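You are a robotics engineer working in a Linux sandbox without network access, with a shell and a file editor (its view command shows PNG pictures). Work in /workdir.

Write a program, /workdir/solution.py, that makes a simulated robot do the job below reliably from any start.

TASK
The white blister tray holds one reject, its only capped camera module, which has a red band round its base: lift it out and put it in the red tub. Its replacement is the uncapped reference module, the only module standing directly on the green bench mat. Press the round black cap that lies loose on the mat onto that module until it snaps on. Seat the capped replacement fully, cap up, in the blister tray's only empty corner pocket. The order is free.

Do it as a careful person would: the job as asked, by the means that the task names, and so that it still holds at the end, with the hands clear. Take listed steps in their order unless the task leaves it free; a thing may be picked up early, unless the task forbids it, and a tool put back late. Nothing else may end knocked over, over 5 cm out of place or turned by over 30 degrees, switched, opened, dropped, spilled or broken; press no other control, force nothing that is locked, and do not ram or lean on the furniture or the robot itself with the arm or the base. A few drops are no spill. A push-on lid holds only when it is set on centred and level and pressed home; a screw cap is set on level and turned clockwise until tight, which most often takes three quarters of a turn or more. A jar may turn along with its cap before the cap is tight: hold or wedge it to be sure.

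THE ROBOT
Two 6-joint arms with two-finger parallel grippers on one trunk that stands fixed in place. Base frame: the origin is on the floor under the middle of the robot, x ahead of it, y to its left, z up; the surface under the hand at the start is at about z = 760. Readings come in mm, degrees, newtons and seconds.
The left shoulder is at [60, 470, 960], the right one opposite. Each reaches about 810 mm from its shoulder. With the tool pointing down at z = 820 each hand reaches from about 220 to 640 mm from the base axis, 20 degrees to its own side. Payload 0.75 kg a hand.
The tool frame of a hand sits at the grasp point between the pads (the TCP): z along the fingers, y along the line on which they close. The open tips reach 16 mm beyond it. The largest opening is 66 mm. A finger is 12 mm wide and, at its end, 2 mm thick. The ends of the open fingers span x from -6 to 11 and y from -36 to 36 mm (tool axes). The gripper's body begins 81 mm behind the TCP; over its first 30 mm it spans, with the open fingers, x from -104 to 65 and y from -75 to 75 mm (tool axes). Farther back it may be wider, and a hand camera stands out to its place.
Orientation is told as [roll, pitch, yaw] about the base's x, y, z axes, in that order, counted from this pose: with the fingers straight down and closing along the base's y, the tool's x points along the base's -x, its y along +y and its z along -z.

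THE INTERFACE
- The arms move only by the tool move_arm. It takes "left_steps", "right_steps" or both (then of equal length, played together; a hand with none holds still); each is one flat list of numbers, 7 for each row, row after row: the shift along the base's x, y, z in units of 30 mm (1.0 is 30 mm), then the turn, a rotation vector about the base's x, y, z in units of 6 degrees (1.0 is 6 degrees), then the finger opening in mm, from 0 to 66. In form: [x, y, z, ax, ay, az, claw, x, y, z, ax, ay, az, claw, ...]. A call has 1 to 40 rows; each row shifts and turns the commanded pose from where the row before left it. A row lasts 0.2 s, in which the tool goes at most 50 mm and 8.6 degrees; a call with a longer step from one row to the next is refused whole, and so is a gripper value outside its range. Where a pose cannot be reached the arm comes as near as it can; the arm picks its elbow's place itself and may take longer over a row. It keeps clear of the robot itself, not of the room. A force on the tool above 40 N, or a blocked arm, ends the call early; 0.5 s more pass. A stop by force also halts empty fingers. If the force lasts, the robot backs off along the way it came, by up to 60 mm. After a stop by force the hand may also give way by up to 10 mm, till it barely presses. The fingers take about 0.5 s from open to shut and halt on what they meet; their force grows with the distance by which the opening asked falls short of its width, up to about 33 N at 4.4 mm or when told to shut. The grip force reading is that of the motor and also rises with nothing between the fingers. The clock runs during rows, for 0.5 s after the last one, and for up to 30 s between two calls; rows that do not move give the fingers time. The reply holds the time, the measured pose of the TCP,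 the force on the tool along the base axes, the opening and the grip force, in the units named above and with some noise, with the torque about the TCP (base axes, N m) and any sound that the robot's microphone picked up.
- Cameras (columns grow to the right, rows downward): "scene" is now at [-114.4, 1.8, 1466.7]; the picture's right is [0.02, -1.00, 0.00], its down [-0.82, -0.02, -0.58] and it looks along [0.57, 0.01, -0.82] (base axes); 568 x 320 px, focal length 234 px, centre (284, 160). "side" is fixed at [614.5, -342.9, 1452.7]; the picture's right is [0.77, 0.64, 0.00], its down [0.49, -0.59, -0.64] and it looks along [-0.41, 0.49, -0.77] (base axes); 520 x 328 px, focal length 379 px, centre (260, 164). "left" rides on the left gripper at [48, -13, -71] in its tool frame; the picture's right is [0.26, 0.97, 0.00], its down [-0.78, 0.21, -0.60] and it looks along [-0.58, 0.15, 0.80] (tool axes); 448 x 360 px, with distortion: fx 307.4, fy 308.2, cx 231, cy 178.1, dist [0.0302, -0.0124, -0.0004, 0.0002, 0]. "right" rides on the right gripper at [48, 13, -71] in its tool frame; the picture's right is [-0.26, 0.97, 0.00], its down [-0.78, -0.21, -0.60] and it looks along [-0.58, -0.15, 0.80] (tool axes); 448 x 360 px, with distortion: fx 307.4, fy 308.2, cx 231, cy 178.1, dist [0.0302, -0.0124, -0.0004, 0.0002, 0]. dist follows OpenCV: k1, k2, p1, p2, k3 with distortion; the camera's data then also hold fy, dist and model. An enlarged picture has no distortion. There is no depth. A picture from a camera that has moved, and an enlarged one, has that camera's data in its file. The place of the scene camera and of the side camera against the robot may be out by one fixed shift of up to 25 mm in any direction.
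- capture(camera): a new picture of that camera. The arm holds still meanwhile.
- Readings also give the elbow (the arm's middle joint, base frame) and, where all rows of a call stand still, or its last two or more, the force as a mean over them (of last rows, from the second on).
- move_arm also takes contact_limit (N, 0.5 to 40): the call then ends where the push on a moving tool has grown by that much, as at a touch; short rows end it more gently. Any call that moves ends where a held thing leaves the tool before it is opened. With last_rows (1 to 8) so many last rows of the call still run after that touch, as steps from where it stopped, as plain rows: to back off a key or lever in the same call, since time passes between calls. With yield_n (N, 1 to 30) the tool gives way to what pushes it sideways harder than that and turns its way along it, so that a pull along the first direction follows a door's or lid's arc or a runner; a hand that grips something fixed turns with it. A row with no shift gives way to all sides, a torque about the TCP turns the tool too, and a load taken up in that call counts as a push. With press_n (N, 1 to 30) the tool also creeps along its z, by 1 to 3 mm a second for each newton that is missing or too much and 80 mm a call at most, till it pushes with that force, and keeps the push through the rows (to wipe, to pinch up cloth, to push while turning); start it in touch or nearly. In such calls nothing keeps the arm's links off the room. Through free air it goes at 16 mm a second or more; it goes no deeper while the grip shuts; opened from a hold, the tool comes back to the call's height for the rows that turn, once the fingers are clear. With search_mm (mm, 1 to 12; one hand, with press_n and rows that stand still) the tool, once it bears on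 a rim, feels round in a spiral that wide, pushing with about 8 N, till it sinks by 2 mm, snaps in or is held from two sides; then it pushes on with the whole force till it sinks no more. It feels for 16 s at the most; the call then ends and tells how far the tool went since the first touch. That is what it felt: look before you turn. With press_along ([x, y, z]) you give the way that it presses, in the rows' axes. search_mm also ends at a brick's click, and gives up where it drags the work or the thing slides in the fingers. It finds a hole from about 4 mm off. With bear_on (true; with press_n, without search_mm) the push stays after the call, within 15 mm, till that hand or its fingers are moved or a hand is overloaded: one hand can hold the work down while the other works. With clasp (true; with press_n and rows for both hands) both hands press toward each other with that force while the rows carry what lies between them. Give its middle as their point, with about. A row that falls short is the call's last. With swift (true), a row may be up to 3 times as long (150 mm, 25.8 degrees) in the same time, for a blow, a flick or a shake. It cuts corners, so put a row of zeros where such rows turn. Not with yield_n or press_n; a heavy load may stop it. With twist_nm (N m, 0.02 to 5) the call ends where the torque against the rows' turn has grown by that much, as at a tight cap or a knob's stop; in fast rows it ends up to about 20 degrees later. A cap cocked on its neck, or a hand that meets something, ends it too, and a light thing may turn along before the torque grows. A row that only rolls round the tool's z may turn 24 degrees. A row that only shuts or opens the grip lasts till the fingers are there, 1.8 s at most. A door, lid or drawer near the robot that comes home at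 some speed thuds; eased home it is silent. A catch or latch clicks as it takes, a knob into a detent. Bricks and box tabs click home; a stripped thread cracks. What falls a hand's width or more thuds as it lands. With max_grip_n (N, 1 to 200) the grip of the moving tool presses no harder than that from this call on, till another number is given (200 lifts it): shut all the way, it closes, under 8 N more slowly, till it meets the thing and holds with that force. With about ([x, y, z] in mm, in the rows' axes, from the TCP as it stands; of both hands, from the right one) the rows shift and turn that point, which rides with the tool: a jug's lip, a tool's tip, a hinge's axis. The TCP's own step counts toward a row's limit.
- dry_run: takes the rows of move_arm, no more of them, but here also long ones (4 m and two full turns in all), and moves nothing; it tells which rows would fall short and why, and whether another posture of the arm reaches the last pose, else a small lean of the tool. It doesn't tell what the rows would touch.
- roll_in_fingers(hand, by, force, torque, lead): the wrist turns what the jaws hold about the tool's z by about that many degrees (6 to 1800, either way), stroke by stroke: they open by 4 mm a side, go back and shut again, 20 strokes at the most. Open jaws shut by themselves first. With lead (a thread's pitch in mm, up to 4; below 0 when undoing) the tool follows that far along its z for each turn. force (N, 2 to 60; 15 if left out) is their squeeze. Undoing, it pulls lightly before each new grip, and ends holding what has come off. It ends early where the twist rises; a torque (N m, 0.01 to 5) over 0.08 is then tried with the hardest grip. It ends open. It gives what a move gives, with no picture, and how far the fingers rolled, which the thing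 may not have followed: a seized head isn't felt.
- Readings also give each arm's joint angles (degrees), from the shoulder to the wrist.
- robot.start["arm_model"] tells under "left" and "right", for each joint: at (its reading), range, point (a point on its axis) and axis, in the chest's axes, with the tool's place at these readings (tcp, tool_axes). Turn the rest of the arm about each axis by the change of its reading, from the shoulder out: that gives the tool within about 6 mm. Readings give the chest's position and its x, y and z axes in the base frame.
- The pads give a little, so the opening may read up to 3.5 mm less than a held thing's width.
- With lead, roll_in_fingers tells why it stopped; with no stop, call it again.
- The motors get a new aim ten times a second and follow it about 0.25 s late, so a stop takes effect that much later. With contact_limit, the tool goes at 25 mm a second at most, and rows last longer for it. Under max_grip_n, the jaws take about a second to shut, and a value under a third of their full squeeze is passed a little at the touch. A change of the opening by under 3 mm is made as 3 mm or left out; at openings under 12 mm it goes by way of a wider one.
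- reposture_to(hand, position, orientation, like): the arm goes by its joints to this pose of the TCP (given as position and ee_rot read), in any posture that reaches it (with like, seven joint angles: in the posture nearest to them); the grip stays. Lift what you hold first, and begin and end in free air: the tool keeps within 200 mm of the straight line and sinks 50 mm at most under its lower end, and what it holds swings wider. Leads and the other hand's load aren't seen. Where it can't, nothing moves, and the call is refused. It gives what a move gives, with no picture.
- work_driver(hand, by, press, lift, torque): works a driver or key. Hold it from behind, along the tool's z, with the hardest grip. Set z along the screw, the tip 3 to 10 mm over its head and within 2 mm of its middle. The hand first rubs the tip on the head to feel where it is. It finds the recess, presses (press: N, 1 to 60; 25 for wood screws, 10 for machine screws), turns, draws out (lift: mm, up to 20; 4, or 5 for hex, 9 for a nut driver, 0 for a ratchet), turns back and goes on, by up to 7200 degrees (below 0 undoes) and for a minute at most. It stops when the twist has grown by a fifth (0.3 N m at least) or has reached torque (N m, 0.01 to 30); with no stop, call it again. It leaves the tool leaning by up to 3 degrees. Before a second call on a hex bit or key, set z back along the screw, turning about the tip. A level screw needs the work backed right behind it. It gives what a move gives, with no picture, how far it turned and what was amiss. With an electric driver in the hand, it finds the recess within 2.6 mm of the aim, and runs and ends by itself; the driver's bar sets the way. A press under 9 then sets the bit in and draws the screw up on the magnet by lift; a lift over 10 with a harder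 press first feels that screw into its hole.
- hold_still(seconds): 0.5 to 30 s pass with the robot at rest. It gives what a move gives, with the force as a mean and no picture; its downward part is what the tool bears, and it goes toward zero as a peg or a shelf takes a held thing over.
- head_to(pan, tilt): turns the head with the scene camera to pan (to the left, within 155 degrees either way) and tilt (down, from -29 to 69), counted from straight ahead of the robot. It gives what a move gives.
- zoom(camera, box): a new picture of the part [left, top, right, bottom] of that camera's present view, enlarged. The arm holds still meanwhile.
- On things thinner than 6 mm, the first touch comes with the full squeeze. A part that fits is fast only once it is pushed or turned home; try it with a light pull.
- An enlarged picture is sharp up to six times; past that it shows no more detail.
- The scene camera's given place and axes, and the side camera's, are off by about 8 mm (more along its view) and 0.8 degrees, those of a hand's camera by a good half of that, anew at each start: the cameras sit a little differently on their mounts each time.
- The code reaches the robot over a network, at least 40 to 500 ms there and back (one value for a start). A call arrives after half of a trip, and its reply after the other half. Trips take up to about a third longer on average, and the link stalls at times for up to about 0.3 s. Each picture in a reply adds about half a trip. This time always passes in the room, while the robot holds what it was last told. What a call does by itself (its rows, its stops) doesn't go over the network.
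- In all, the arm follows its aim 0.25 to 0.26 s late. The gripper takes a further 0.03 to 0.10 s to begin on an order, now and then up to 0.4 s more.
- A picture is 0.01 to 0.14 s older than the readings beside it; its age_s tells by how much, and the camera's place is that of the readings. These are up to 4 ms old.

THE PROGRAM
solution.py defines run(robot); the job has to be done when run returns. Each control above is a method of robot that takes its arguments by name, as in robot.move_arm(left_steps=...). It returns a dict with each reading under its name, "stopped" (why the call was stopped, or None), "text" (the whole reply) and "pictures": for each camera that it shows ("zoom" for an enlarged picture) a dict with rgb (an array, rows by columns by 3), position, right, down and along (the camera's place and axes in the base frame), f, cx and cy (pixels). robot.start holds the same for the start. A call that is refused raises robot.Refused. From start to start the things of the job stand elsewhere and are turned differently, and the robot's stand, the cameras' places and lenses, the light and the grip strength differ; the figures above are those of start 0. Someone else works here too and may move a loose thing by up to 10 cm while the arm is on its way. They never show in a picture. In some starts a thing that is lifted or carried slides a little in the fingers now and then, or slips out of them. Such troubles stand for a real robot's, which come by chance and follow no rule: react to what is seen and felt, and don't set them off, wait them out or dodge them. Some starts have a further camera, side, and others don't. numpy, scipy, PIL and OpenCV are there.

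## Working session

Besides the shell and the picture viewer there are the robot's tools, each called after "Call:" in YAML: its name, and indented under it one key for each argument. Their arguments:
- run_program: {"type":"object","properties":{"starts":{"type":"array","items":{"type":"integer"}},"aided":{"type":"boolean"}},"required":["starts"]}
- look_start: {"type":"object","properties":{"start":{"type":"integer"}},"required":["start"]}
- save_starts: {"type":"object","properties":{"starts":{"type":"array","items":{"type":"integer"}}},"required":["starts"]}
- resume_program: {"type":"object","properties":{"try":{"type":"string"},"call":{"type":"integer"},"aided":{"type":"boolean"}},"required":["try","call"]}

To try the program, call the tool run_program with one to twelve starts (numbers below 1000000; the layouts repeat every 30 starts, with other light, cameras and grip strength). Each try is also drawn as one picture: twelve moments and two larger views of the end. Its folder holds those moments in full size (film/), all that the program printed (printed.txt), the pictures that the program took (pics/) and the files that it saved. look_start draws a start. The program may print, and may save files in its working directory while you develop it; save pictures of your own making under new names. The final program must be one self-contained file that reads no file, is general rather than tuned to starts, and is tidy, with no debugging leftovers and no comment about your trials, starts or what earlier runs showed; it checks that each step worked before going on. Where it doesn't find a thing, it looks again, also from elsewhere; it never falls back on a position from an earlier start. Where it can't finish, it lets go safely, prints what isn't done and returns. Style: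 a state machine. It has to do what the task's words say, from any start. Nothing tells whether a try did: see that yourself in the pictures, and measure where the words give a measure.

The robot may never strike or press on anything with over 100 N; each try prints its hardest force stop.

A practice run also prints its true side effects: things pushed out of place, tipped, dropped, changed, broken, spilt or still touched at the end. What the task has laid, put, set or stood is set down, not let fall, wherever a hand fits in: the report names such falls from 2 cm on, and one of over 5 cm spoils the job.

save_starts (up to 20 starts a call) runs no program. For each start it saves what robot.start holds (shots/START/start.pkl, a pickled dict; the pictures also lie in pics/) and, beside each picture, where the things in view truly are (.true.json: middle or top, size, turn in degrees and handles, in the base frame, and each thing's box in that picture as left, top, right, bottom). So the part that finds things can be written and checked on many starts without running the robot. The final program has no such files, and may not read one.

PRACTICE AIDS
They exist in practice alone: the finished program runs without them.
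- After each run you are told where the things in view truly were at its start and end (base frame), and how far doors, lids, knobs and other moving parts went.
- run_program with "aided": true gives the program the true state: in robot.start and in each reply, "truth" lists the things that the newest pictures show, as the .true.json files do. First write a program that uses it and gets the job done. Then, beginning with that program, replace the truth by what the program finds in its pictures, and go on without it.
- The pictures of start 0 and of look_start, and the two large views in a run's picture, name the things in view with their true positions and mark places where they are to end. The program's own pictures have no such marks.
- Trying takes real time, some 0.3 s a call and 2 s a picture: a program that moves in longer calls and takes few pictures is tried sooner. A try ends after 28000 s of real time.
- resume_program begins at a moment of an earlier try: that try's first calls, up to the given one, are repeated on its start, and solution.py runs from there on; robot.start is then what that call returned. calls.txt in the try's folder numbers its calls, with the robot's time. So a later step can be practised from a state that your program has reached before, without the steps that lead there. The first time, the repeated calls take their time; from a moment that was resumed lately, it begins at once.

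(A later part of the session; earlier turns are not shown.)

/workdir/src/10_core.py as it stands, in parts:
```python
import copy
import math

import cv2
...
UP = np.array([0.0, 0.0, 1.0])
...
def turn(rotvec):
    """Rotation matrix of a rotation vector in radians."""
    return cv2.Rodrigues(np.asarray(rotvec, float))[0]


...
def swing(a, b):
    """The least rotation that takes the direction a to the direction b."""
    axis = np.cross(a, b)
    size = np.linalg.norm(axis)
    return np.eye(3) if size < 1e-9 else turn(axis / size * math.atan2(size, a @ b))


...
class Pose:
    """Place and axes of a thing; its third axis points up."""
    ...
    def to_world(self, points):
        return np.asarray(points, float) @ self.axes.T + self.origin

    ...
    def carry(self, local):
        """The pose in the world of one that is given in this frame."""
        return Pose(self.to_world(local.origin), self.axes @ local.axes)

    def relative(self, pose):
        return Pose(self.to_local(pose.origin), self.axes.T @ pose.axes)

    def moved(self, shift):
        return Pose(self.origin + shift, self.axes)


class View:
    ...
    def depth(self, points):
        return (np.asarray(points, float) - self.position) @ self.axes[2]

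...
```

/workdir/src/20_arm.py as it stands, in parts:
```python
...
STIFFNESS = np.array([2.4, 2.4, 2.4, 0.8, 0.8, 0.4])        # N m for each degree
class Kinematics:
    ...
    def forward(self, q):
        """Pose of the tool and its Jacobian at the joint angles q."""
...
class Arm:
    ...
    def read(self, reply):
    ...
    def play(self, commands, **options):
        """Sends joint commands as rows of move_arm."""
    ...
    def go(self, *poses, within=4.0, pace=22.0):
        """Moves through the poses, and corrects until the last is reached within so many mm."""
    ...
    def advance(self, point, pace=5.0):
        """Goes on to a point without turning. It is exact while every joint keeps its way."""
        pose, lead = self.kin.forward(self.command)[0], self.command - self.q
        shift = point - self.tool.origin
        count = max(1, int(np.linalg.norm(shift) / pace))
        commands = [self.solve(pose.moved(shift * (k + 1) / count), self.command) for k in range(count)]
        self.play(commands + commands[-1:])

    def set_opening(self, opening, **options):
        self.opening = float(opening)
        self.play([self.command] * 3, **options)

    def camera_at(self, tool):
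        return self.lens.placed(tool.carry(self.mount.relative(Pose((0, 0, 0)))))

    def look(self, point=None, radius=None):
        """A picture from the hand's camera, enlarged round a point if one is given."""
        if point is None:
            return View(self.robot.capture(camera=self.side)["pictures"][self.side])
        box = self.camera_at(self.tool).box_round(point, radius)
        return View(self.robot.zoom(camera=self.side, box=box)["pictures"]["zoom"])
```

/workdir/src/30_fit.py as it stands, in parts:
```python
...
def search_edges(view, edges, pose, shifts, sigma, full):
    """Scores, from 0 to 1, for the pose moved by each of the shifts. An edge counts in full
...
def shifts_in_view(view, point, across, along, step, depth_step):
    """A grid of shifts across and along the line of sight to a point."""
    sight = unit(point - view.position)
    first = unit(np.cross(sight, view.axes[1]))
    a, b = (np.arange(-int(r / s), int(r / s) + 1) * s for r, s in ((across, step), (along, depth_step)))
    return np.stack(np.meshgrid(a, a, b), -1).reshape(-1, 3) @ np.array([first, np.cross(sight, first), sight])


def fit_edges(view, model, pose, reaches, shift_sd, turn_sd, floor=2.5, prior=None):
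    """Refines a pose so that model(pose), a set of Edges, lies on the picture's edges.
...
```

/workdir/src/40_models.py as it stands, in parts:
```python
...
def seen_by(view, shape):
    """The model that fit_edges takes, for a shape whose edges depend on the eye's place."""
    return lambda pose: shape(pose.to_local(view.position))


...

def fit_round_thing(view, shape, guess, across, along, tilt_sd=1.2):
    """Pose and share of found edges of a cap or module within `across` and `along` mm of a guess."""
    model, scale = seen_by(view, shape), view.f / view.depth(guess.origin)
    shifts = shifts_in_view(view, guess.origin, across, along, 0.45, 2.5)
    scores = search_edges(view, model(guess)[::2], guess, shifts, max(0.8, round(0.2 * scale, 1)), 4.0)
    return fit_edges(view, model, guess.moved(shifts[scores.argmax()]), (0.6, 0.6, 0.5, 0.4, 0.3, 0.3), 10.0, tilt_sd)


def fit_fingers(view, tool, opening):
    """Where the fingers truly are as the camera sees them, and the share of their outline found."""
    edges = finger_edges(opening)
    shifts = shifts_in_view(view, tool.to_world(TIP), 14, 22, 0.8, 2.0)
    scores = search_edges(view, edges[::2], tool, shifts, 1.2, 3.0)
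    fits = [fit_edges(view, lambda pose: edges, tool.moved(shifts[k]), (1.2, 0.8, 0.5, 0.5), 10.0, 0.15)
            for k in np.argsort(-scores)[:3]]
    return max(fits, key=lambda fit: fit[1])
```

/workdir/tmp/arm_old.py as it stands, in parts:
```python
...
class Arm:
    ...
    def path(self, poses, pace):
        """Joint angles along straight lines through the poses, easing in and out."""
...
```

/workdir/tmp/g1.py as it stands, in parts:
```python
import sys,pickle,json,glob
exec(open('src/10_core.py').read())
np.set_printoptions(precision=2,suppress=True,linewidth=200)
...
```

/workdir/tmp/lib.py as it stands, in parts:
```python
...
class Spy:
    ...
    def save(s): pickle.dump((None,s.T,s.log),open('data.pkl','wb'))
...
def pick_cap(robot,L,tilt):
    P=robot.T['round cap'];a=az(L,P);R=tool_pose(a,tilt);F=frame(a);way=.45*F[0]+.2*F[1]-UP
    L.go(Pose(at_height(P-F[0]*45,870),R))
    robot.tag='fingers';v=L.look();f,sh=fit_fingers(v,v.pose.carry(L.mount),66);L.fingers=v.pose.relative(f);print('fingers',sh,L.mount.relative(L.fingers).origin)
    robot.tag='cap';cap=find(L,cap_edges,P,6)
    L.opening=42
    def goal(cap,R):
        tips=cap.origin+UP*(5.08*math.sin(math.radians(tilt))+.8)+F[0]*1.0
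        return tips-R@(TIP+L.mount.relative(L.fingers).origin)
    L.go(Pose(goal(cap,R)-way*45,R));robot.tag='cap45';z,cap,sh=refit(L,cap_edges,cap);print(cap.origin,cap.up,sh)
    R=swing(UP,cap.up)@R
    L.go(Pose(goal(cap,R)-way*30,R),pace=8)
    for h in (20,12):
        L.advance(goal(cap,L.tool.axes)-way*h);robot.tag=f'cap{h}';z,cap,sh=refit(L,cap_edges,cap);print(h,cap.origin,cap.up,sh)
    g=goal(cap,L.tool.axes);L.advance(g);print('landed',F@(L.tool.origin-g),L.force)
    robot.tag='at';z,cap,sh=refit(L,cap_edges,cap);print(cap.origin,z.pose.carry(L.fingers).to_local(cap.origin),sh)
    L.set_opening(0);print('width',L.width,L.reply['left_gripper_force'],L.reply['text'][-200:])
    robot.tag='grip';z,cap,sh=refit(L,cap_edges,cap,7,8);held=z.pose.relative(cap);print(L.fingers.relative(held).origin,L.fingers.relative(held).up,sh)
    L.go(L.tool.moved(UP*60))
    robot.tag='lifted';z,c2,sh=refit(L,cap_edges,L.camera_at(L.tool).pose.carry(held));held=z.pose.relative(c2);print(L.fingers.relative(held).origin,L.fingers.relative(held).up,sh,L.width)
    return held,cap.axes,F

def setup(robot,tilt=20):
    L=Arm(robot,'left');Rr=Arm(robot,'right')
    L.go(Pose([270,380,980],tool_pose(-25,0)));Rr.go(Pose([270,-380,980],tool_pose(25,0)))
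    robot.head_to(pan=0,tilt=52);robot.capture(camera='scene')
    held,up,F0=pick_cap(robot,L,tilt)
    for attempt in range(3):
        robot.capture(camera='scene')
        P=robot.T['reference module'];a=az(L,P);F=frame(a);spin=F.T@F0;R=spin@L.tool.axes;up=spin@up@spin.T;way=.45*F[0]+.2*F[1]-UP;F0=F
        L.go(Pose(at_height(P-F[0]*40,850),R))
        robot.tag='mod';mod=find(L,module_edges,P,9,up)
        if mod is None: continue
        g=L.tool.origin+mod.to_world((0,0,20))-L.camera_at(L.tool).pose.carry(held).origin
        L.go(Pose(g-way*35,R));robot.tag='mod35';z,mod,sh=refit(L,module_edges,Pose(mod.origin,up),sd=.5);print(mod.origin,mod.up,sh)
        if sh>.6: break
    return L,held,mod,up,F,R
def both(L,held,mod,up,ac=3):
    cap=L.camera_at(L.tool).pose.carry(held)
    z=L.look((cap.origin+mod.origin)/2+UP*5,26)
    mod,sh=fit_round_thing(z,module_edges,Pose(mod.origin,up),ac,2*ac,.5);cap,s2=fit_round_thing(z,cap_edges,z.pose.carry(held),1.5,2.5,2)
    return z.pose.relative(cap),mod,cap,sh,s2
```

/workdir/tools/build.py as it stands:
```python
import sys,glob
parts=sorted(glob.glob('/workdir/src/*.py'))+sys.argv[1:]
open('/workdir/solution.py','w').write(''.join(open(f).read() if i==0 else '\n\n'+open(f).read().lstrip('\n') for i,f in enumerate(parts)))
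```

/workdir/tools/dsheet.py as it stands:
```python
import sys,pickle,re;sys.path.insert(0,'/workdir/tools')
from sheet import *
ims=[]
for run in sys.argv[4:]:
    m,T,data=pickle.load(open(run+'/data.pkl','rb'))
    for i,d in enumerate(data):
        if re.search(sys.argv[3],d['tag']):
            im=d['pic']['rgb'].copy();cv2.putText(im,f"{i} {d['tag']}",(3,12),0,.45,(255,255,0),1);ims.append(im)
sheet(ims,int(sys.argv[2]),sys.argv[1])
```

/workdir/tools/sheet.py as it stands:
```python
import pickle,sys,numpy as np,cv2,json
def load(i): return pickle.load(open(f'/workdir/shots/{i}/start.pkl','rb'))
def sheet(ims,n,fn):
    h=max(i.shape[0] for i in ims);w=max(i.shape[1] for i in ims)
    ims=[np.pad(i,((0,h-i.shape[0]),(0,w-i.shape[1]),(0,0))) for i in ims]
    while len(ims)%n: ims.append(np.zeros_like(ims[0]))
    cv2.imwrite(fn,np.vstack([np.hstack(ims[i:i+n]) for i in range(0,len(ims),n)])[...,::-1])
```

```bash
cd /workdir; cat runs/013_start1/printed.txt | tail -n +12; cat runs/013_start6/printed.txt | tail -n +12
```

```text
head pan, tilt: [0.0, 52.0]
[  0.23   1.97  21.64] [-0.34  0.09 -0.94] 0.4682926829268293
[-0.05  1.97 22.07] [-0.33  0.09 -0.94] 0.4926829268292683 24.4
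  cand [ 433.00   87.00  769.00] [ 442.67   76.76  752.13] [-0.02  0.04  1.00] 0.6
  cand [ 487.00   54.00  769.00] [ 476.17   68.64  770.09] [ 0.05  0.09  0.99] 0.32
  cand [ 433.00   85.50  769.00] [ 442.72   77.39  753.03] [-0.04  0.04  1.00] 0.62
  cand [ 490.00   51.00  769.00] [ 480.33   65.50  768.70] [ 0.04  0.08  1.00] 0.32
  cand [ 433.00   87.00  769.00] [ 442.34   77.65  753.76] [-0.03  0.03  1.00] 0.61
  cand [ 488.50   52.50  769.00] [ 476.41   68.03  770.71] [ 0.05  0.09  0.99] 0.31
OFF [ 0.00  0.00  0.00]
Traceback (most recent call last):
  File "solution.py", line 673, in run
    try: work(robot)
         ~~~~^^^^^^^
  File "solution.py", line 682, in work
    g=goal(off);L.advance(g-way*h+UP*0 if h>2 else g-way*0+mod.up*2.5);robot.tag=f'mod{h}'
  File "solution.py", line 678, in goal
    cap=L.camera_at(L.tool).pose.carry(held);return L.tool.origin+mod.to_world((0,0,20))-cap.origin+off@F
                                                                  ^^^^^^^^^^^^
AttributeError: 'NoneType' object has no attribute 'to_world'
head pan, tilt: [0.1, 52.0]
[ 3.44 -0.53 14.60] [-0.28  0.04 -0.96] 0.5463414634146342
[ 3.27 -0.66 16.41] [-0.33  0.06 -0.94] 0.9558823529411765 23.0
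  cand [ 472.50  186.00  769.00] [ 475.65  187.29  765.57] [ 0.03  0.00  1.00] 0.81
[ 476.43  186.13  766.01] [ 0.02  0.03  1.00] 0.7477477477477478
OFF [ 0.00  0.00  0.00]
 hover [  0.54   0.41  22.70] [ 0.05  0.04 -0.00] 0.65 0.95
 down  [  1.43   0.72  19.87] [ 0.05  0.04 -0.00] 0.65 0.95 mod moved [ 0.26  0.00  0.30] [-10.78  -0.42   4.00] 0 [  1.00   1.00  18.00]
OFF [-1.00  0.00  0.00]
 hover [-0.15 -0.66 22.62] [ 0.05  0.02 -0.00] 0.64 0.96
 down  [ 1.04 -0.35 21.29] [ 0.04  0.02 -0.00] 0.64 0.96 mod moved [ 0.19 -0.06 -0.05] [-5.38  0.04  5.30] 0 [  0.00   0.00  20.00]
 down  [ 0.89 -0.03 16.43] [ 0.05  0.02 -0.00] 0.65 0.96 mod moved [ 0.34  0.11 -0.33] [-7.66 -1.42  4.70] 0 [  0.00   1.00  15.00]
OFF [ 0.00  0.00  0.00]
 hover [ 0.50 -0.97 21.72] [ 0.05  0.03 -0.00] 0.64 0.96
 down  [ 1.35 -0.75 18.86] [ 0.05  0.03 -0.00] 0.67 0.95 mod moved [ 0.08  0.20 -0.14] [-11.15  -0.07   5.00] 0 [  0.00   0.00  17.00]
 down  [ 2.07 -0.62 16.89] [ 0.04  0.03 -0.00] 0.65 0.96 mod moved [ 0.24  0.10 -0.34] [-6.67 -1.09  4.70] 0 [ 0.00 -1.00 15.00]
OFF [ 0.00  1.00  0.00]
 hover [  0.22   1.00  22.04] [ 0.05  0.02 -0.00] 0.64 0.95
 down  [  1.01   1.37  19.29] [ 0.05  0.02 -0.00] 0.66 0.94 mod moved [ 0.08  0.45 -0.09] [-10.57  -0.03   5.00] 0 [  1.00   2.00  18.00]
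 down  [  2.38   1.54  17.18] [ 0.05  0.02 -0.00] 0.65 0.96 mod moved [ 0.36  0.21 -0.11] [-4.29 -0.30  5.10] 0 [  2.00   1.00  15.00]
OFF [ 0.00 -1.00  0.00]
 hover [ 0.87 -0.76 21.13] [ 0.05  0.02 -0.00] 0.68 0.96
 down  [  2.36   0.06  19.11] [ 0.05  0.02 -0.00] 0.64 0.95 mod moved [-0.17 -0.02  0.26] [-7.56 -0.86  5.40] 0 [  1.00   0.00  18.00]
 down  [  2.96   0.25  17.72] [ 0.04  0.02 -0.00] 0.64 0.94 mod moved [ 0.43 -0.08  0.06] [-6.16  0.11  6.50] 0 [ 2.00 -1.00 16.00]
OFF [ 1.00  0.00  0.00]
 hover [  1.31   0.77  21.44] [ 0.05  0.02 -0.00] 0.71 0.93
 down  [  2.51   1.15  18.24] [ 0.05  0.02 -0.00] 0.65 0.94 mod moved [-0.23 -0.13  0.69] [-10.56  -0.39   4.40] 0 [  2.00   0.00  16.00]
 down  [  3.45   1.13  18.52] [ 0.04  0.02 -0.00] 0.72 0.95 mod moved [ 0.42  0.17 -0.53] [-7.24 -0.27  6.60] 0 [  3.00   0.00  16.00]
OFF [-2.00  0.00  0.00]
 hover [-0.51  0.69 21.70] [ 0.05  0.02 -0.00] 0.66 0.94
 down  [  0.53   1.19  19.28] [ 0.05  0.02 -0.00] 0.67 0.95 mod moved [ 0.22  0.14 -0.22] [-10.12  -0.33   4.90] 0 [  0.00   2.00  17.00]
 down  [  1.40   1.26  17.97] [ 0.04  0.02 -0.00] 0.69 0.95 mod moved [ 0.40  0.27 -0.42] [-5.41  0.26  6.00] 0 [  1.00   2.00  16.00]
OFF [ 0.00  0.00  0.00]
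 hover [  0.42   0.72  21.13] [ 0.06  0.01 -0.00] 0.65 0.94
 down  [  0.64   0.83  19.80] [ 0.05  0.02 -0.00] 0.69 0.95 mod moved [ 0.35 -0.16 -0.87] [-11.52  -0.93   4.70] 0 [  0.00   2.00  17.00]
```

```bash
cd /workdir; python3 tools/dsheet.py tmp/a.png 4 '(^at|grip|^mod$)' runs/013_start1; python3 - <<'E'
import pickle,sys;sys.path.insert(0,'/workdir/tools')
from sheet import *
m,T,d=pickle.load(open('/workdir/runs/013_start1/data.pkl','rb'));ims=[x['pic']['rgb'] for x in d[7:10]]+[d[12]['pic']['rgb']]
m,T,d=pickle.load(open('/workdir/runs/013_start6/data.pkl','rb'));ims+=[x['pic']['rgb'] for x in d[7:10]]+[d[12]['pic']['rgb']]
ims+=[x['pic']['rgb'] for x in d if x['tag']=='down'][2:11:2][:4]
sheet([(255*(i/255)**.6).astype(np.uint8) for i in ims],4,'/workdir/tmp/a.png')
E
```

```text
(no output)
```

View /workdir/tmp/a.png

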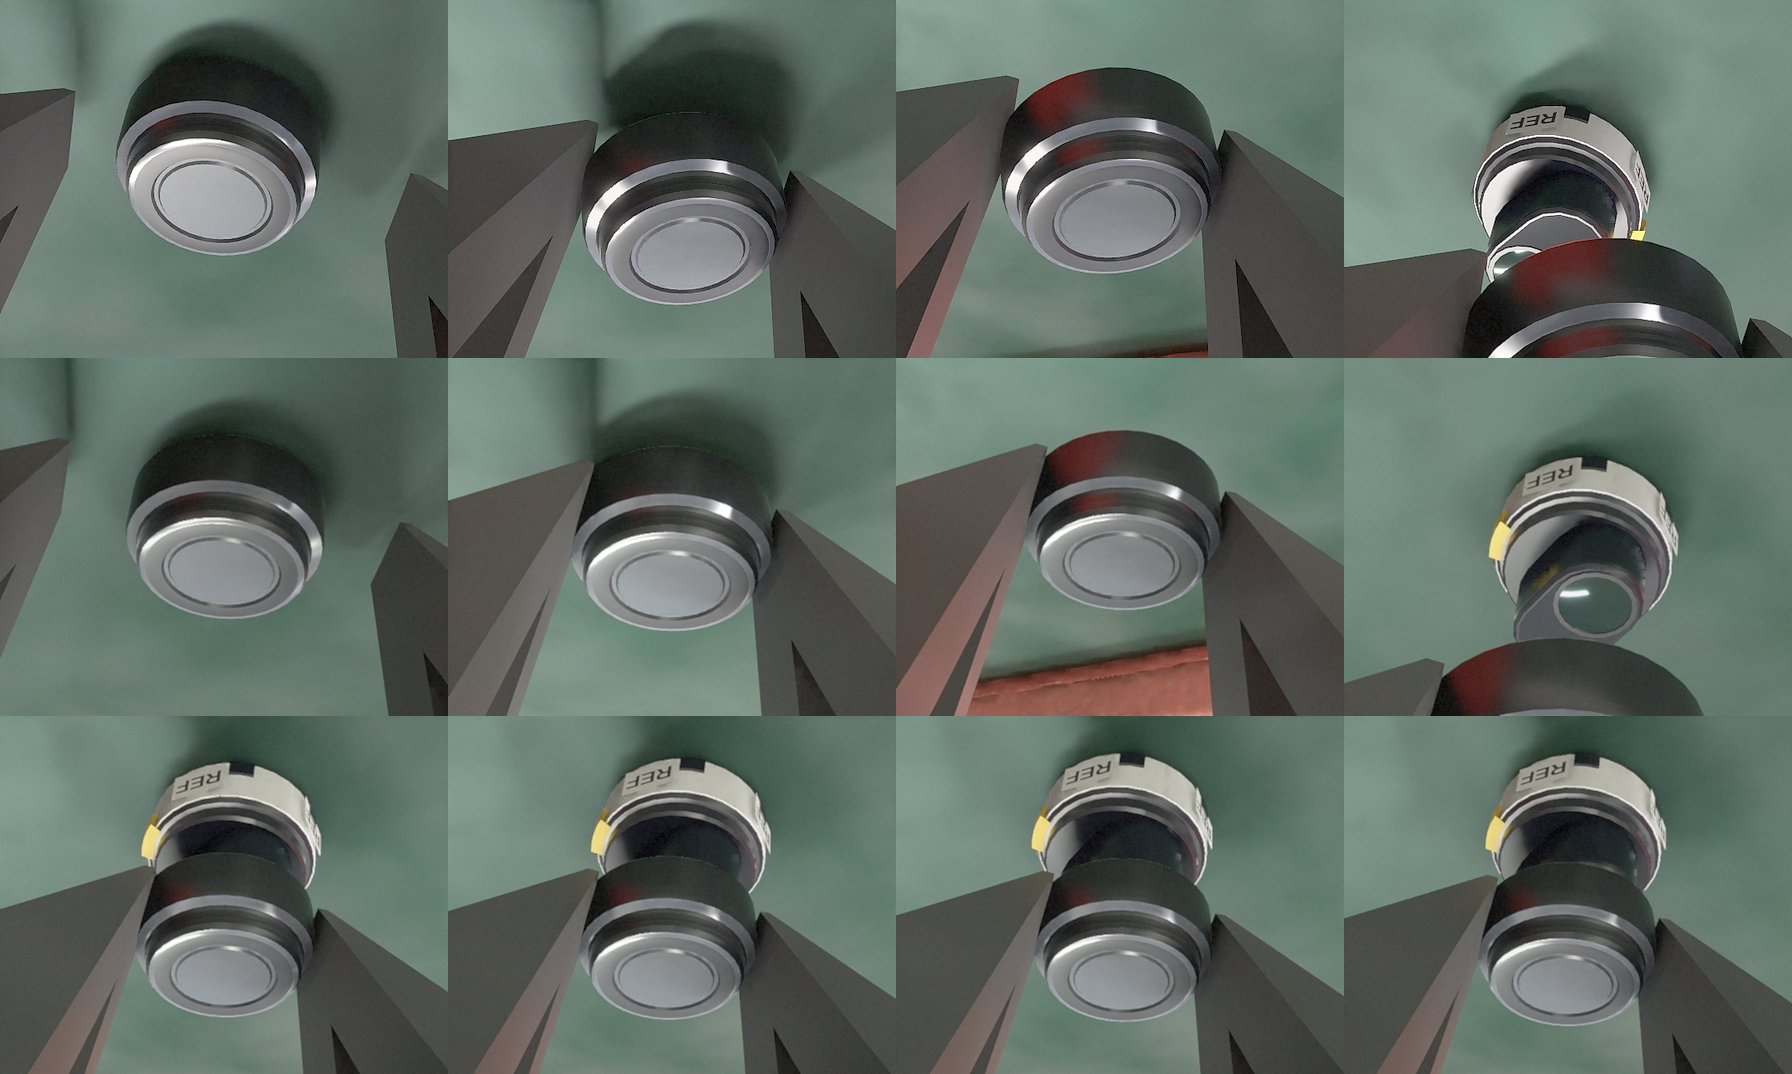

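```bash
cd /workdir; python3 - <<'E'
s=open('src/40_models.py').read()
old=s[s.index('def fit_round_thing'):s.index('def fit_fingers')]
new='''def fit_round_thing(view, shape, guess, across, along, tilt_sd=1.2, tilts=(0,)):
    """Pose and share of found edges of a cap or module within `across` and `along` mm of a guess.
    The search starts from each pair of the tilts, in degrees."""
    model, scale = seen_by(view, shape), view.f / view.depth(guess.origin)
    shifts = shifts_in_view(view, guess.origin, across, along, 0.45, 2.5)
    middle, starts = UP * 9, []
    for tilt in itertools.product(tilts, tilts, [0]):
        axes = guess.axes @ turn(np.radians(tilt))
        pose = Pose(guess.to_world(middle) - axes @ middle, axes)
        scores = search_edges(view, model(pose)[::2], pose, shifts, max(0.8, round(0.2 * scale, 1)), 4.0)
        starts.append((scores.max(), pose.moved(shifts[scores.argmax()])))
    start = max(starts, key=lambda found: found[0])[1]
    return fit_edges(view, model, start, (0.6, 0.6, 0.5, 0.4, 0.3, 0.3), 10.0, tilt_sd)


'''
s=s.replace(old,new);open('src/40_models.py','w').write(s)
s=open('src/10_core.py').read();s=s.replace('import copy\n','import copy\nimport itertools\n');open('src/10_core.py','w').write(s)
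s=open('src/20_arm.py').read()
s=s.replace('''    def set_opening(''','''    def lean(self, rest, force):
        """The command that makes the tool push with a force, from a command that pushes with none."""
        jacobian = self.kin.forward(self.q)[1]
        return rest + (jacobian[:3].T @ force) / 1000 / STIFFNESS

    def set_opening(''')
open('src/20_arm.py','w').write(s)
s=open('tmp/lib.py').read()
a=s.index("    L.set_opening(0);print('width'");b=s.index("    L.go(L.tool.moved(UP*60))")
s=s[:a]+'''    flat=cap.axes
    for w,n in ((0,6),(29,200),(0,200)):
        L.set_opening(w,max_grip_n=n);robot.tag='grip';z=L.look(cap.origin+UP*6,22);cap,sh=fit_round_thing(z,cap_edges,Pose(cap.origin,flat),4,5,4,(-7,0,7));held=z.pose.relative(cap)
        print('grip',L.width,L.reply['left_gripper_force'],L.fingers.relative(held).origin,F@(cap.up-flat[:,2]),round(sh,2),robot.T['round cap tilt'])
'''+s[b:]
s=s.replace("return held,cap.axes,F","return held,flat,F")
s=s.replace('''        L.go(Pose(g-way*35,R));''','''        R=swing(L.camera_at(L.tool).pose.carry(held).up,up[:,2])@L.tool.axes
        L.go(Pose(g-way*45,R));L.go(Pose(g-way*32,R),pace=7);''')
s=s.replace("z.pose.carry(held),1.5,2.5,2)","z.pose.carry(held),1.5,2.5,3,(-6,0,6))")
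open('tmp/lib.py','w').write(s)
E
cat > tmp/expI.py <<'E'
def run(robot):
    robot=Spy(robot)
    try: work(robot)
    finally: robot.save()
def work(robot):
    L,held,mod,up,F,R=setup(robot);way=.45*F[0]+.2*F[1]-UP
    def goal():
        cap=L.camera_at(L.tool).pose.carry(held);return L.tool.origin+mod.to_world((0,0,20))-cap.origin
    def show(tag):
        nonlocal held,mod
        robot.tag=tag;held,mod,cap,sh,s2=both(L,held,mod,up);rel=F@mod.axes.T@(cap.origin-mod.origin)
        print(tag.ljust(6),rel,F@(cap.up-mod.up),round(sh,2),round(s2,2),'mod',F@(mod.origin-m0),'tcp',F@(L.tool.origin-m0),(F@L.force).round(0),robot.T['reference module tilt'],robot.T['round cap tilt'],robot.T['round cap']-robot.T['reference module'],[l for l in L.reply['text'].split('\n') if 'sound' in l or 'click' in l or 'heard' in l])
        return rel
    m0=mod.origin
    for h in (20,13,7,2):
        g=goal();L.advance(g-way*h if h>2 else g+mod.up*1.5-F[0]*.5);rel=show(f'mod{h}')
    L.advance(L.tool.origin-mod.up*(rel[2]-15)-F[0]*1.3-F[1]*1.2);rel=show('down')
    q0=L.q.copy();rest=L.command.copy()
    for f in (2,4,8,12,16,20,25,30):
        c=L.lean(rest+L.q-q0,-mod.up*f);c0=L.command.copy()
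        L.play([c0+(c-c0)*k/3 for k in (1,2,3)]+[c]);rel=show(f'F{f}')
        if rel[2]<12.8 and f>=16: break
    c=L.q.copy();c0=L.command.copy();L.play([c0+(c-c0)*k/5 for k in (1,2,3,4,5)]+[c]);show('free')
    L.go(L.tool.moved(UP*25),within=10);mod=Pose(L.camera_at(L.tool).pose.carry(held).to_world((0,0,-12)),up);show('pulled')
E
python3 tools/build.py tmp/lib.py tmp/expI.py
```

```text
(no output)
```

Call:
run_program:
  starts: [1,6,8]
  aided: true

```text
start 1: the program crashed; ended at 62 s after 63 calls; force stops 1, the hardest at 40 N; side effects: reference module is still touched; reference module/cap is still touched; picture: runs/014_start1/film.png
truly, at the start (base frame, mm): red-banded reject module middle [382.0, -103.0, 771.0], turned -90.0 degrees; reject tub middle [298.0, 120.0, 777.0], turned 64.0 degrees; reference module middle [443.0, 91.0, 770.0], turned -164.0 degrees; fourth end pocket top [382.0, -36.0, 761.0], turned 90.0 degrees; round cap middle [382.0, -103.0, 778.0], turned -90.0 degrees; round cap middle [420.0, 180.0, 766.0], turned -90.0 degrees; camera module middle [382.0, -170.0, 771.0], turned 90.0 degrees; camera module middle [416.0, -171.0, 771.0], turned 88.0 degrees; camera module middle [381.0, -205.0, 771.0], turned 89.0 degrees; camera module middle [450.0, -104.0, 771.0], turned 88.0 degrees; camera module middle [449.0, -137.0, 771.0], turned 98.0 degrees; camera module middle [450.0, -70.0, 771.0], turned 90.0 degrees; camera module middle [416.0, -204.0, 771.0], turned 85.0 degrees; camera module middle [450.0, -171.0, 771.0], turned 93.0 degrees; camera module middle [449.0, -36.0, 771.0], turned 91.0 degrees; camera module middle [483.0, -104.0, 771.0], turned 95.0 degrees
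truly, at the end (base frame, mm): red-banded reject module middle [382.0, -103.0, 771.0], turned -90.0 degrees; reject tub middle [298.0, 120.0, 777.0], turned 64.0 degrees; reference module middle [437.0, 98.0, 770.0], turned -165.0 degrees; fourth end pocket top [382.0, -36.0, 761.0], turned 90.0 degrees; round cap middle [441.0, 97.0, 781.0], turned -90.0 degrees; camera module middle [449.0, -36.0, 771.0], turned 91.0 degrees; camera module middle [483.0, -36.0, 771.0], turned 89.0 degrees; camera module middle [517.0, -36.0, 771.0], turned 85.0 degrees; camera module middle [450.0, -70.0, 771.0], turned 90.0 degrees; round cap middle [607.0, 49.0, 785.0], turned 80.0 degrees; round cap middle [614.0, 84.0, 785.0], turned -150.0 degrees; camera module middle [484.0, -69.0, 771.0], turned 90.0 degrees; camera module middle [607.0, 49.0, 778.0], turned 80.0 degrees; camera module middle [614.0, 84.0, 778.0], turned -150.0 degrees; camera module middle [551.0, -36.0, 771.0], turned 96.0 degrees; camera module middle [517.0, -70.0, 771.0], turned 90.0 degrees
.96 mod [-0.21 -0.18 -0.81] tcp [-12.55   2.15  62.93] [-16.00  -1.00   4.00] 0 1 [-7.00  3.00 38.00] []
mod13  [-4.63 -1.45 33.28] [ 0.00  0.01  0.00] 0.76 0.97 mod [-0.51 -0.60 -1.05] tcp [-9.65  3.34 55.53] [-15.00  -1.00   4.00] 0 1 [-4.00  2.00 30.00] []
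mod7   [-1.75 -0.30 27.10] [ 0.00  0.01  0.00] 0.76 0.97 mod [-0.55 -0.63 -1.19] tcp [-6.89  4.38 48.93] [-16.00  -1.00   4.00] 0 1 [-1.00  1.00 24.00] []
mod2   [  0.31   1.39  21.10] [ 0.00  0.01  0.00] 0.74 0.98 mod [-0.81 -1.06 -1.63] tcp [-4.69  6.14 43.03] [-15.00  -1.00   5.00] 0 1 [  1.00   1.00  18.00] []
down   [  2.64   1.67  19.24] [-0.01  0.01  0.00] 0.72 0.97 mod [-0.69 -1.15 -1.67] tcp [-2.42  6.41 41.03] [-2.00 -1.00  6.00] 0 1 [  3.00   0.00  16.00] []
F2     [  2.87   1.76  18.99] [ 0.00  0.01  0.00] 0.71 0.97 mod [-0.65 -1.11 -1.79] tcp [-2.14  6.69 40.73] [ 4.00 -0.00 10.00] 1 1 [  4.00   0.00  16.00] []
F4     [  1.69   2.11  17.11] [ 0.06  0.03 -0.00] 0.58 0.97 mod [-1.26 -1.06 -0.65] tcp [-3.27  7.12 39.63] [-11.00   0.00  12.00] 5 4 [  3.00   0.00  14.00] []
F8     [  0.67   2.27  14.42] [ 0.27  0.06 -0.03] 0.55 0.95 mod [-2.57 -0.84 -0.39] tcp [-4.82  7.56 36.73] [ 3.00 -2.00 15.00] 9 16 [  3.00   0.00  11.00] []
F12    [  1.10   2.11  14.49] [ 0.34  0.07 -0.05] 0.52 0.93 mod [-4.31 -1.03 -1.48] tcp [-5.46  7.49 35.43] [13.00 -0.00 22.00] 5 21 [  4.00   0.00  11.00] []
F16    [  1.69   1.74  14.85] [ 0.40  0.06 -0.07] 0.72 0.91 mod [-6.42 -0.90 -2.80] tcp [-7.15  7.21 33.93] [16.00 -0.00 28.00] 1 24 [ 5.00 -1.00 11.00] []
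F20    [-4.40  1.99 13.41] [ 0.37  0.01 -0.06] 0.55 0.21 mod [-10.01  -0.50  -2.54] tcp [-12.53   7.52  28.63] [14.00 -1.00 30.00] 1 24 [ 4.00 -1.00 11.00] []
Traceback (most recent call last):
  File "solution.py", line 689, in run
    try: work(robot)
         ~~~~^^^^^^^
  File "solution.py", line 707, in work
    L.play([c0+(c-c0)*k/3 for k in (1,2,3)]+[c]);rel=show(f'F{f}')
    ~~~~~~^^^^^^^^^^^^^^^^^^^^^^^^^^^^^^^^^^^^^^
  File "solution.py", line 245, in play
    raise Setback(f"the {self.side} arm was stopped: {self.reply['stopped']}")
<run_path>.Setback: the left arm was stopped: stopped in row 2 (left hand): the force on the tool passed its limit at 40 N (the readings are from after the stop); the commanded pose is now the measured one

start 6: the program crashed; ended at 81 s after 58 calls; force stops 1, the hardest at 40 N; side effects: reference module is still touched; reference module/cap is still touched; picture: runs/014_start6/film.png
truly, at the start (base frame, mm): red-banded reject module middle [432.0, -153.0, 771.0], turned -90.0 degrees; reject tub middle [362.0, 100.0, 777.0], turned -96.0 degrees; reference module middle [481.0, 178.0, 770.0], turned 30.0 degrees; fourth end pocket top [432.0, -86.0, 761.0], turned 90.0 degrees; round cap middle [470.0, 130.0, 766.0], turned -90.0 degrees; round cap middle [432.0, -153.0, 778.0], turned -90.0 degrees; camera module middle [432.0, -220.0, 771.0], turned 90.0 degrees; camera module middle [431.0, -254.0, 771.0], turned 89.0 degrees; camera module middle [466.0, -221.0, 771.0], turned 88.0 degrees; camera module middle [500.0, -120.0, 771.0], turned 90.0 degrees; camera module middle [500.0, -154.0, 771.0], turned 88.0 degrees; camera module middle [499.0, -86.0, 771.0], turned 91.0 degrees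; camera module middle [499.0, -187.0, 771.0], turned 98.0 degrees; camera module middle [466.0, -254.0, 771.0], turned 85.0 degrees; camera module middle [500.0, -221.0, 771.0], turned 93.0 degrees; camera module middle [534.0, -119.0, 771.0], turned 90.0 degrees
truly, at the end (base frame, mm): red-banded reject module middle [432.0, -153.0, 771.0], turned -90.0 degrees; reject tub middle [362.0, 100.0, 777.0], turned -96.0 degrees; reference module middle [474.0, 182.0, 770.0], turned 30.0 degrees; fourth end pocket top [432.0, -86.0, 761.0], turned 90.0 degrees; round cap middle [477.0, 181.0, 781.0], turned -82.0 degrees; round cap middle [664.0, 34.0, 785.0], turned -150.0 degrees; camera module middle [664.0, 34.0, 778.0], turned -150.0 degrees; round cap middle [657.0, -1.0, 785.0], turned 80.0 degrees; camera module middle [657.0, -1.0, 778.0], turned 80.0 degrees; round cap middle [698.0, 42.0, 785.0], turned -145.0 degrees; camera module middle [698.0, 42.0, 778.0], turned -145.0 degrees; camera module middle [499.0, -86.0, 771.0], turned 91.0 degrees; camera module middle [533.0, -86.0, 771.0], turned 89.0 degrees; round cap middle [689.0, -3.0, 785.0], turned -140.0 degrees; camera module middle [689.0, -3.0, 778.0], turned -140.0 degrees; camera module middle [567.0, -86.0, 771.0], turned 85.0 degrees
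  187.33  765.64] [ 0.03  0.00  1.00] 0.82
[ 476.90  186.95  765.74] [ 0.03 -0.01  1.00] 0.8363636363636363
mod20  [-9.84 -2.95 38.31] [ 0.02  0.00 -0.00] 0.84 0.95 mod [ 0.86  0.05  0.43] tcp [-6.83 -2.25 50.46] [-14.00  -1.00   4.00] 0 1 [-10.00   4.00  35.00] []
mod13  [-6.58 -1.80 33.71] [ 0.02  0.00 -0.00] 0.83 0.94 mod [ 1.43 -0.18  0.25] tcp [-3.45 -0.99 45.86] [-14.00  -1.00   4.00] 0 1 [-7.00  3.00 31.00] []
mod7   [-2.57 -1.45 25.69] [ 0.02  0.00 -0.00] 0.83 0.94 mod [ 1.79 -0.16  0.39] tcp [ 0.74 -0.89 37.56] [-14.00  -0.00   4.00] 0 1 [-3.00  1.00 23.00] []
mod2   [-0.09  0.51 22.00] [ 0.02  0.00 -0.00] 0.83 0.95 mod [ 1.90 -0.01  0.43] tcp [  3.40   1.08  33.96] [-14.00  -1.00   4.00] 0 1 [  0.00   1.00  19.00] []
down   [  2.50   0.55  19.29] [ 0.01  0.00 -0.00] 0.83 0.95 mod [ 2.11 -0.04  0.32] tcp [  6.11   1.38  31.26] [ 1.00 -0.00  6.00] 0 0 [ 2.00 -1.00 16.00] []
F2     [  2.51   0.92  18.83] [ 0.01 -0.01 -0.00] 0.68 0.96 mod [ 2.07 -0.08  0.24] tcp [  6.02   1.68  30.66] [ 3.00  0.00  9.00] 1 0 [ 2.00 -1.00 15.00] []
F4     [-1.40 -0.50 20.52] [ 0.09 -0.03 -0.01] 0.5 0.93 mod [ 4.32  1.45 -2.45] tcp [  5.44   1.64  29.56] [-5.00 -0.00 10.00] 4 6 [  3.00   0.00  14.00] []
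F8     [-2.45 -0.67 18.30] [ 0.29 -0.03 -0.06] 0.5 0.89 mod [ 2.54  1.68 -2.64] tcp [  3.10   1.85  26.66] [  5.00   1.00  16.00] 7 17 [ 2.00 -1.00 11.00] []
F12    [  1.13   1.04  14.79] [ 0.39 -0.01 -0.09] 0.61 0.72 mod [-2.58  0.80 -0.31] tcp [  1.79   2.16  24.56] [ 16.00   1.00  22.00] 1 23 [ 3.00 -2.00 11.00] []
F16    [-0.08  0.56 13.32] [ 0.54 -0.02 -0.18] 0.67 0.43 mod [-4.88  0.75 -0.34] tcp [-1.29  2.21 22.36] [ 10.00   2.00  27.00] 1 23 [ 3.00 -1.00 10.00] []
Traceback (most recent call last):
  File "solution.py", line 689, in run
    try: work(robot)
         ~~~~^^^^^^^
  File "solution.py", line 707, in work
    L.play([c0+(c-c0)*k/3 for k in (1,2,3)]+[c]);rel=show(f'F{f}')
    ~~~~~~^^^^^^^^^^^^^^^^^^^^^^^^^^^^^^^^^^^^^^
  File "solution.py", line 245, in play
    raise Setback(f"the {self.side} arm was stopped: {self.reply['stopped']}")
<run_path>.Setback: the left arm was stopped: stopped in row 3 (left hand): the force on the tool passed its limit at 40 N (the readings are from after the stop); the commanded pose is now the measured one

start 8: the program ran to its end; ended at 60 s after 59 calls; force stops 0; side effects: reference module is still touched; reference module/cap is still touched; picture: runs/014_start8/film.png
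truly, at the start (base frame, mm): red-banded reject module middle [432.0, -53.0, 771.0], turned -90.0 degrees; reject tub middle [372.0, 141.0, 777.0], turned 43.0 degrees; reference module middle [520.0, 179.0, 770.0], turned -123.0 degrees; fourth end pocket top [432.0, 14.0, 761.0], turned 90.0 degrees; round cap middle [432.0, -53.0, 778.0], turned -90.0 degrees; camera module middle [432.0, -120.0, 771.0], turned 90.0 degrees; camera module middle [431.0, -155.0, 771.0], turned 89.0 degrees; camera module middle [466.0, -121.0, 771.0], turned 88.0 degrees; camera module middle [466.0, -154.0, 771.0], turned 85.0 degrees; camera module middle [499.0, -87.0, 771.0], turned 98.0 degrees; camera module middle [500.0, -121.0, 771.0], turned 93.0 degrees; camera module middle [500.0, -54.0, 771.0], turned 88.0 degrees; camera module middle [500.0, -155.0, 771.0], turned 97.0 degrees; camera module middle [500.0, -20.0, 771.0], turned 90.0 degrees; round cap middle [470.0, 230.0, 766.0], turned -90.0 degrees; camera module middle [533.0, -87.0, 771.0], turned 98.0 degrees
truly, at the end (base frame, mm): red-banded reject module middle [432.0, -53.0, 771.0], turned -90.0 degrees; reject tub middle [372.0, 141.0, 777.0], turned 43.0 degrees; reference module middle [519.0, 181.0, 794.0], turned -122.0 degrees; fourth end pocket top [432.0, 14.0, 761.0], turned 90.0 degrees; round cap middle [519.0, 181.0, 801.0], turned -81.0 degrees; round cap middle [664.0, 134.0, 785.0], turned -150.0 degrees; camera module middle [664.0, 134.0, 778.0], turned -150.0 degrees; round cap middle [657.0, 99.0, 785.0], turned 80.0 degrees; camera module middle [657.0, 99.0, 778.0], turned 80.0 degrees; camera module middle [499.0, 14.0, 771.0], turned 91.0 degrees; camera module middle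 [533.0, 14.0, 771.0], turned 89.0 degrees; camera module middle [567.0, 14.0, 771.0], turned 85.0 degrees; round cap middle [698.0, 142.0, 785.0], turned -145.0 degrees; camera module middle [698.0, 142.0, 778.0], turned -145.0 degrees; camera module middle [601.0, 14.0, 771.0], turned 96.0 degrees; round cap middle [689.0, 97.0, 785.0], turned -140.0 degrees
.00] 1.0
20 [ 468.99  236.27  769.06] [-0.02  0.00  1.00] 1.0
12 [ 468.95  236.63  768.53] [-0.02  0.01  1.00] 1.0
landed [ 0.45 -0.03 -0.46] [-11.30   4.90   5.90]
[ 468.98  237.08  768.30] [  5.00   0.28  17.56] 0.9803921568627451
grip 25.5 6.4 [ 5.68 -0.02 15.94] [ 0.00 -0.07 -0.00] 0.99 4
grip 29.5 0.2 [ 5.88 -0.23 17.36] [ 0.00 -0.00  0.00] 0.98 0
grip 25.0 21.5 [  5.40   0.10  14.99] [ 0.00 -0.11 -0.01] 0.99 6
[  5.41   0.08  14.99] [-0.33 -0.10 -0.94] 0.9902439024390244 25.0
  cand [ 519.00  184.00  769.00] [ 519.15  184.65  771.32] [-0.04  0.01  1.00] 0.83
[ 521.06  185.64  770.27] [-0.04  0.01  1.00] 0.7857142857142857
mod20  [-8.06 -3.80 40.64] [ 0.01  0.00  0.00] 0.81 0.99 mod [-0.44  0.25 -0.39] tcp [-7.26 -8.08 51.53] [-15.00  -2.00   5.00] 0 0 [-9.00  1.00 38.00] []
mod13  [-5.25 -3.28 34.55] [ 0.01  0.00  0.00] 0.78 0.98 mod [-0.37  0.39 -0.67] tcp [-4.14 -7.40 45.53] [-15.00  -1.00   4.00] 0 0 [-6.00  0.00 32.00] []
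mod7   [-3.13 -1.97 27.91] [ 0.01  0.00  0.00] 0.81 0.99 mod [-0.54  0.52 -0.91] tcp [-2.03 -6.06 38.73] [-12.00  -1.00   4.00] 0 0 [-4.00  0.00 25.00] []
mod2   [-1.08  0.37 20.85] [ 0.01  0.00  0.00] 0.79 0.98 mod [-0.74  0.61 -1.37] tcp [ 0.17 -3.37 31.53] [-14.00  -1.00   4.00] 0 0 [-1.00  1.00 18.00] []
down   [  0.76   0.73  17.90] [ 0.00  0.00  0.00] 0.78 0.99 mod [-0.33  0.75 -1.33] tcp [ 2.29 -2.98 28.53] [-1.00 -0.00  5.00] 0 0 [  1.00   0.00  15.00] []
F2     [-0.22 -0.01 12.44] [ 0.02  0.00  0.00] 0.72 0.99 mod [-1.95  1.48 -1.56] tcp [ 0.13 -2.93 22.73] [ 0.00 -2.00  4.00] 0 1 [ 0.00  0.00  9.00] []
F4     [-0.30  0.04 11.22] [ 0.01  0.03  0.00] 0.72 0.98 mod [-2.55  1.65 -1.85] tcp [-0.73 -2.88 21.13] [-1.00 -0.00 10.00] 1 2 [ 0.00  0.00  8.00] []
F8     [-0.23 -0.09 10.82] [-0.01  0.07 -0.00] 0.57 0.99 mod [-2.63  1.83 -1.90] tcp [-1.55 -2.33 19.53] [  2.00   1.00  16.00] 2 5 [ 0.00  1.00  7.00] ['heard: snap']
F12    [-1.00 -0.20 11.81] [-0.01  0.05 -0.00] 0.62 0.98 mod [-2.84  1.97 -3.25] tcp [-2.81 -2.77 17.63] [ 11.00   0.00  19.00] 1 4 [ 0.00  1.00  7.00] []
F16    [-3.25 -1.48  1.32] [ 0.05  0.17 -0.01] 0.62 0.2 mod [-4.47  1.69 -2.69] tcp [-7.20 -2.95 10.73] [10.00 -0.00 22.00] 1 1 [ 0.00  0.00  7.00] []
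free   [-5.26 -2.27  1.71] [ 0.15  0.23 -0.03] 0.6 0.2 mod [-4.74  1.58 -2.11] tcp [-7.09 -3.11 11.23] [-4.00  1.00  2.00] 1 1 [ 0.00  0.00  7.00] []
pulled [ 2.47  1.84  7.35] [ 0.15  0.34 -0.07] 0.12 0.22 mod [-10.14  -5.48  16.31] tcp [-5.11 -3.63 34.83] [  1.00   1.00 -10.00] 1 1 [ 0.00  0.00  7.00] []
```

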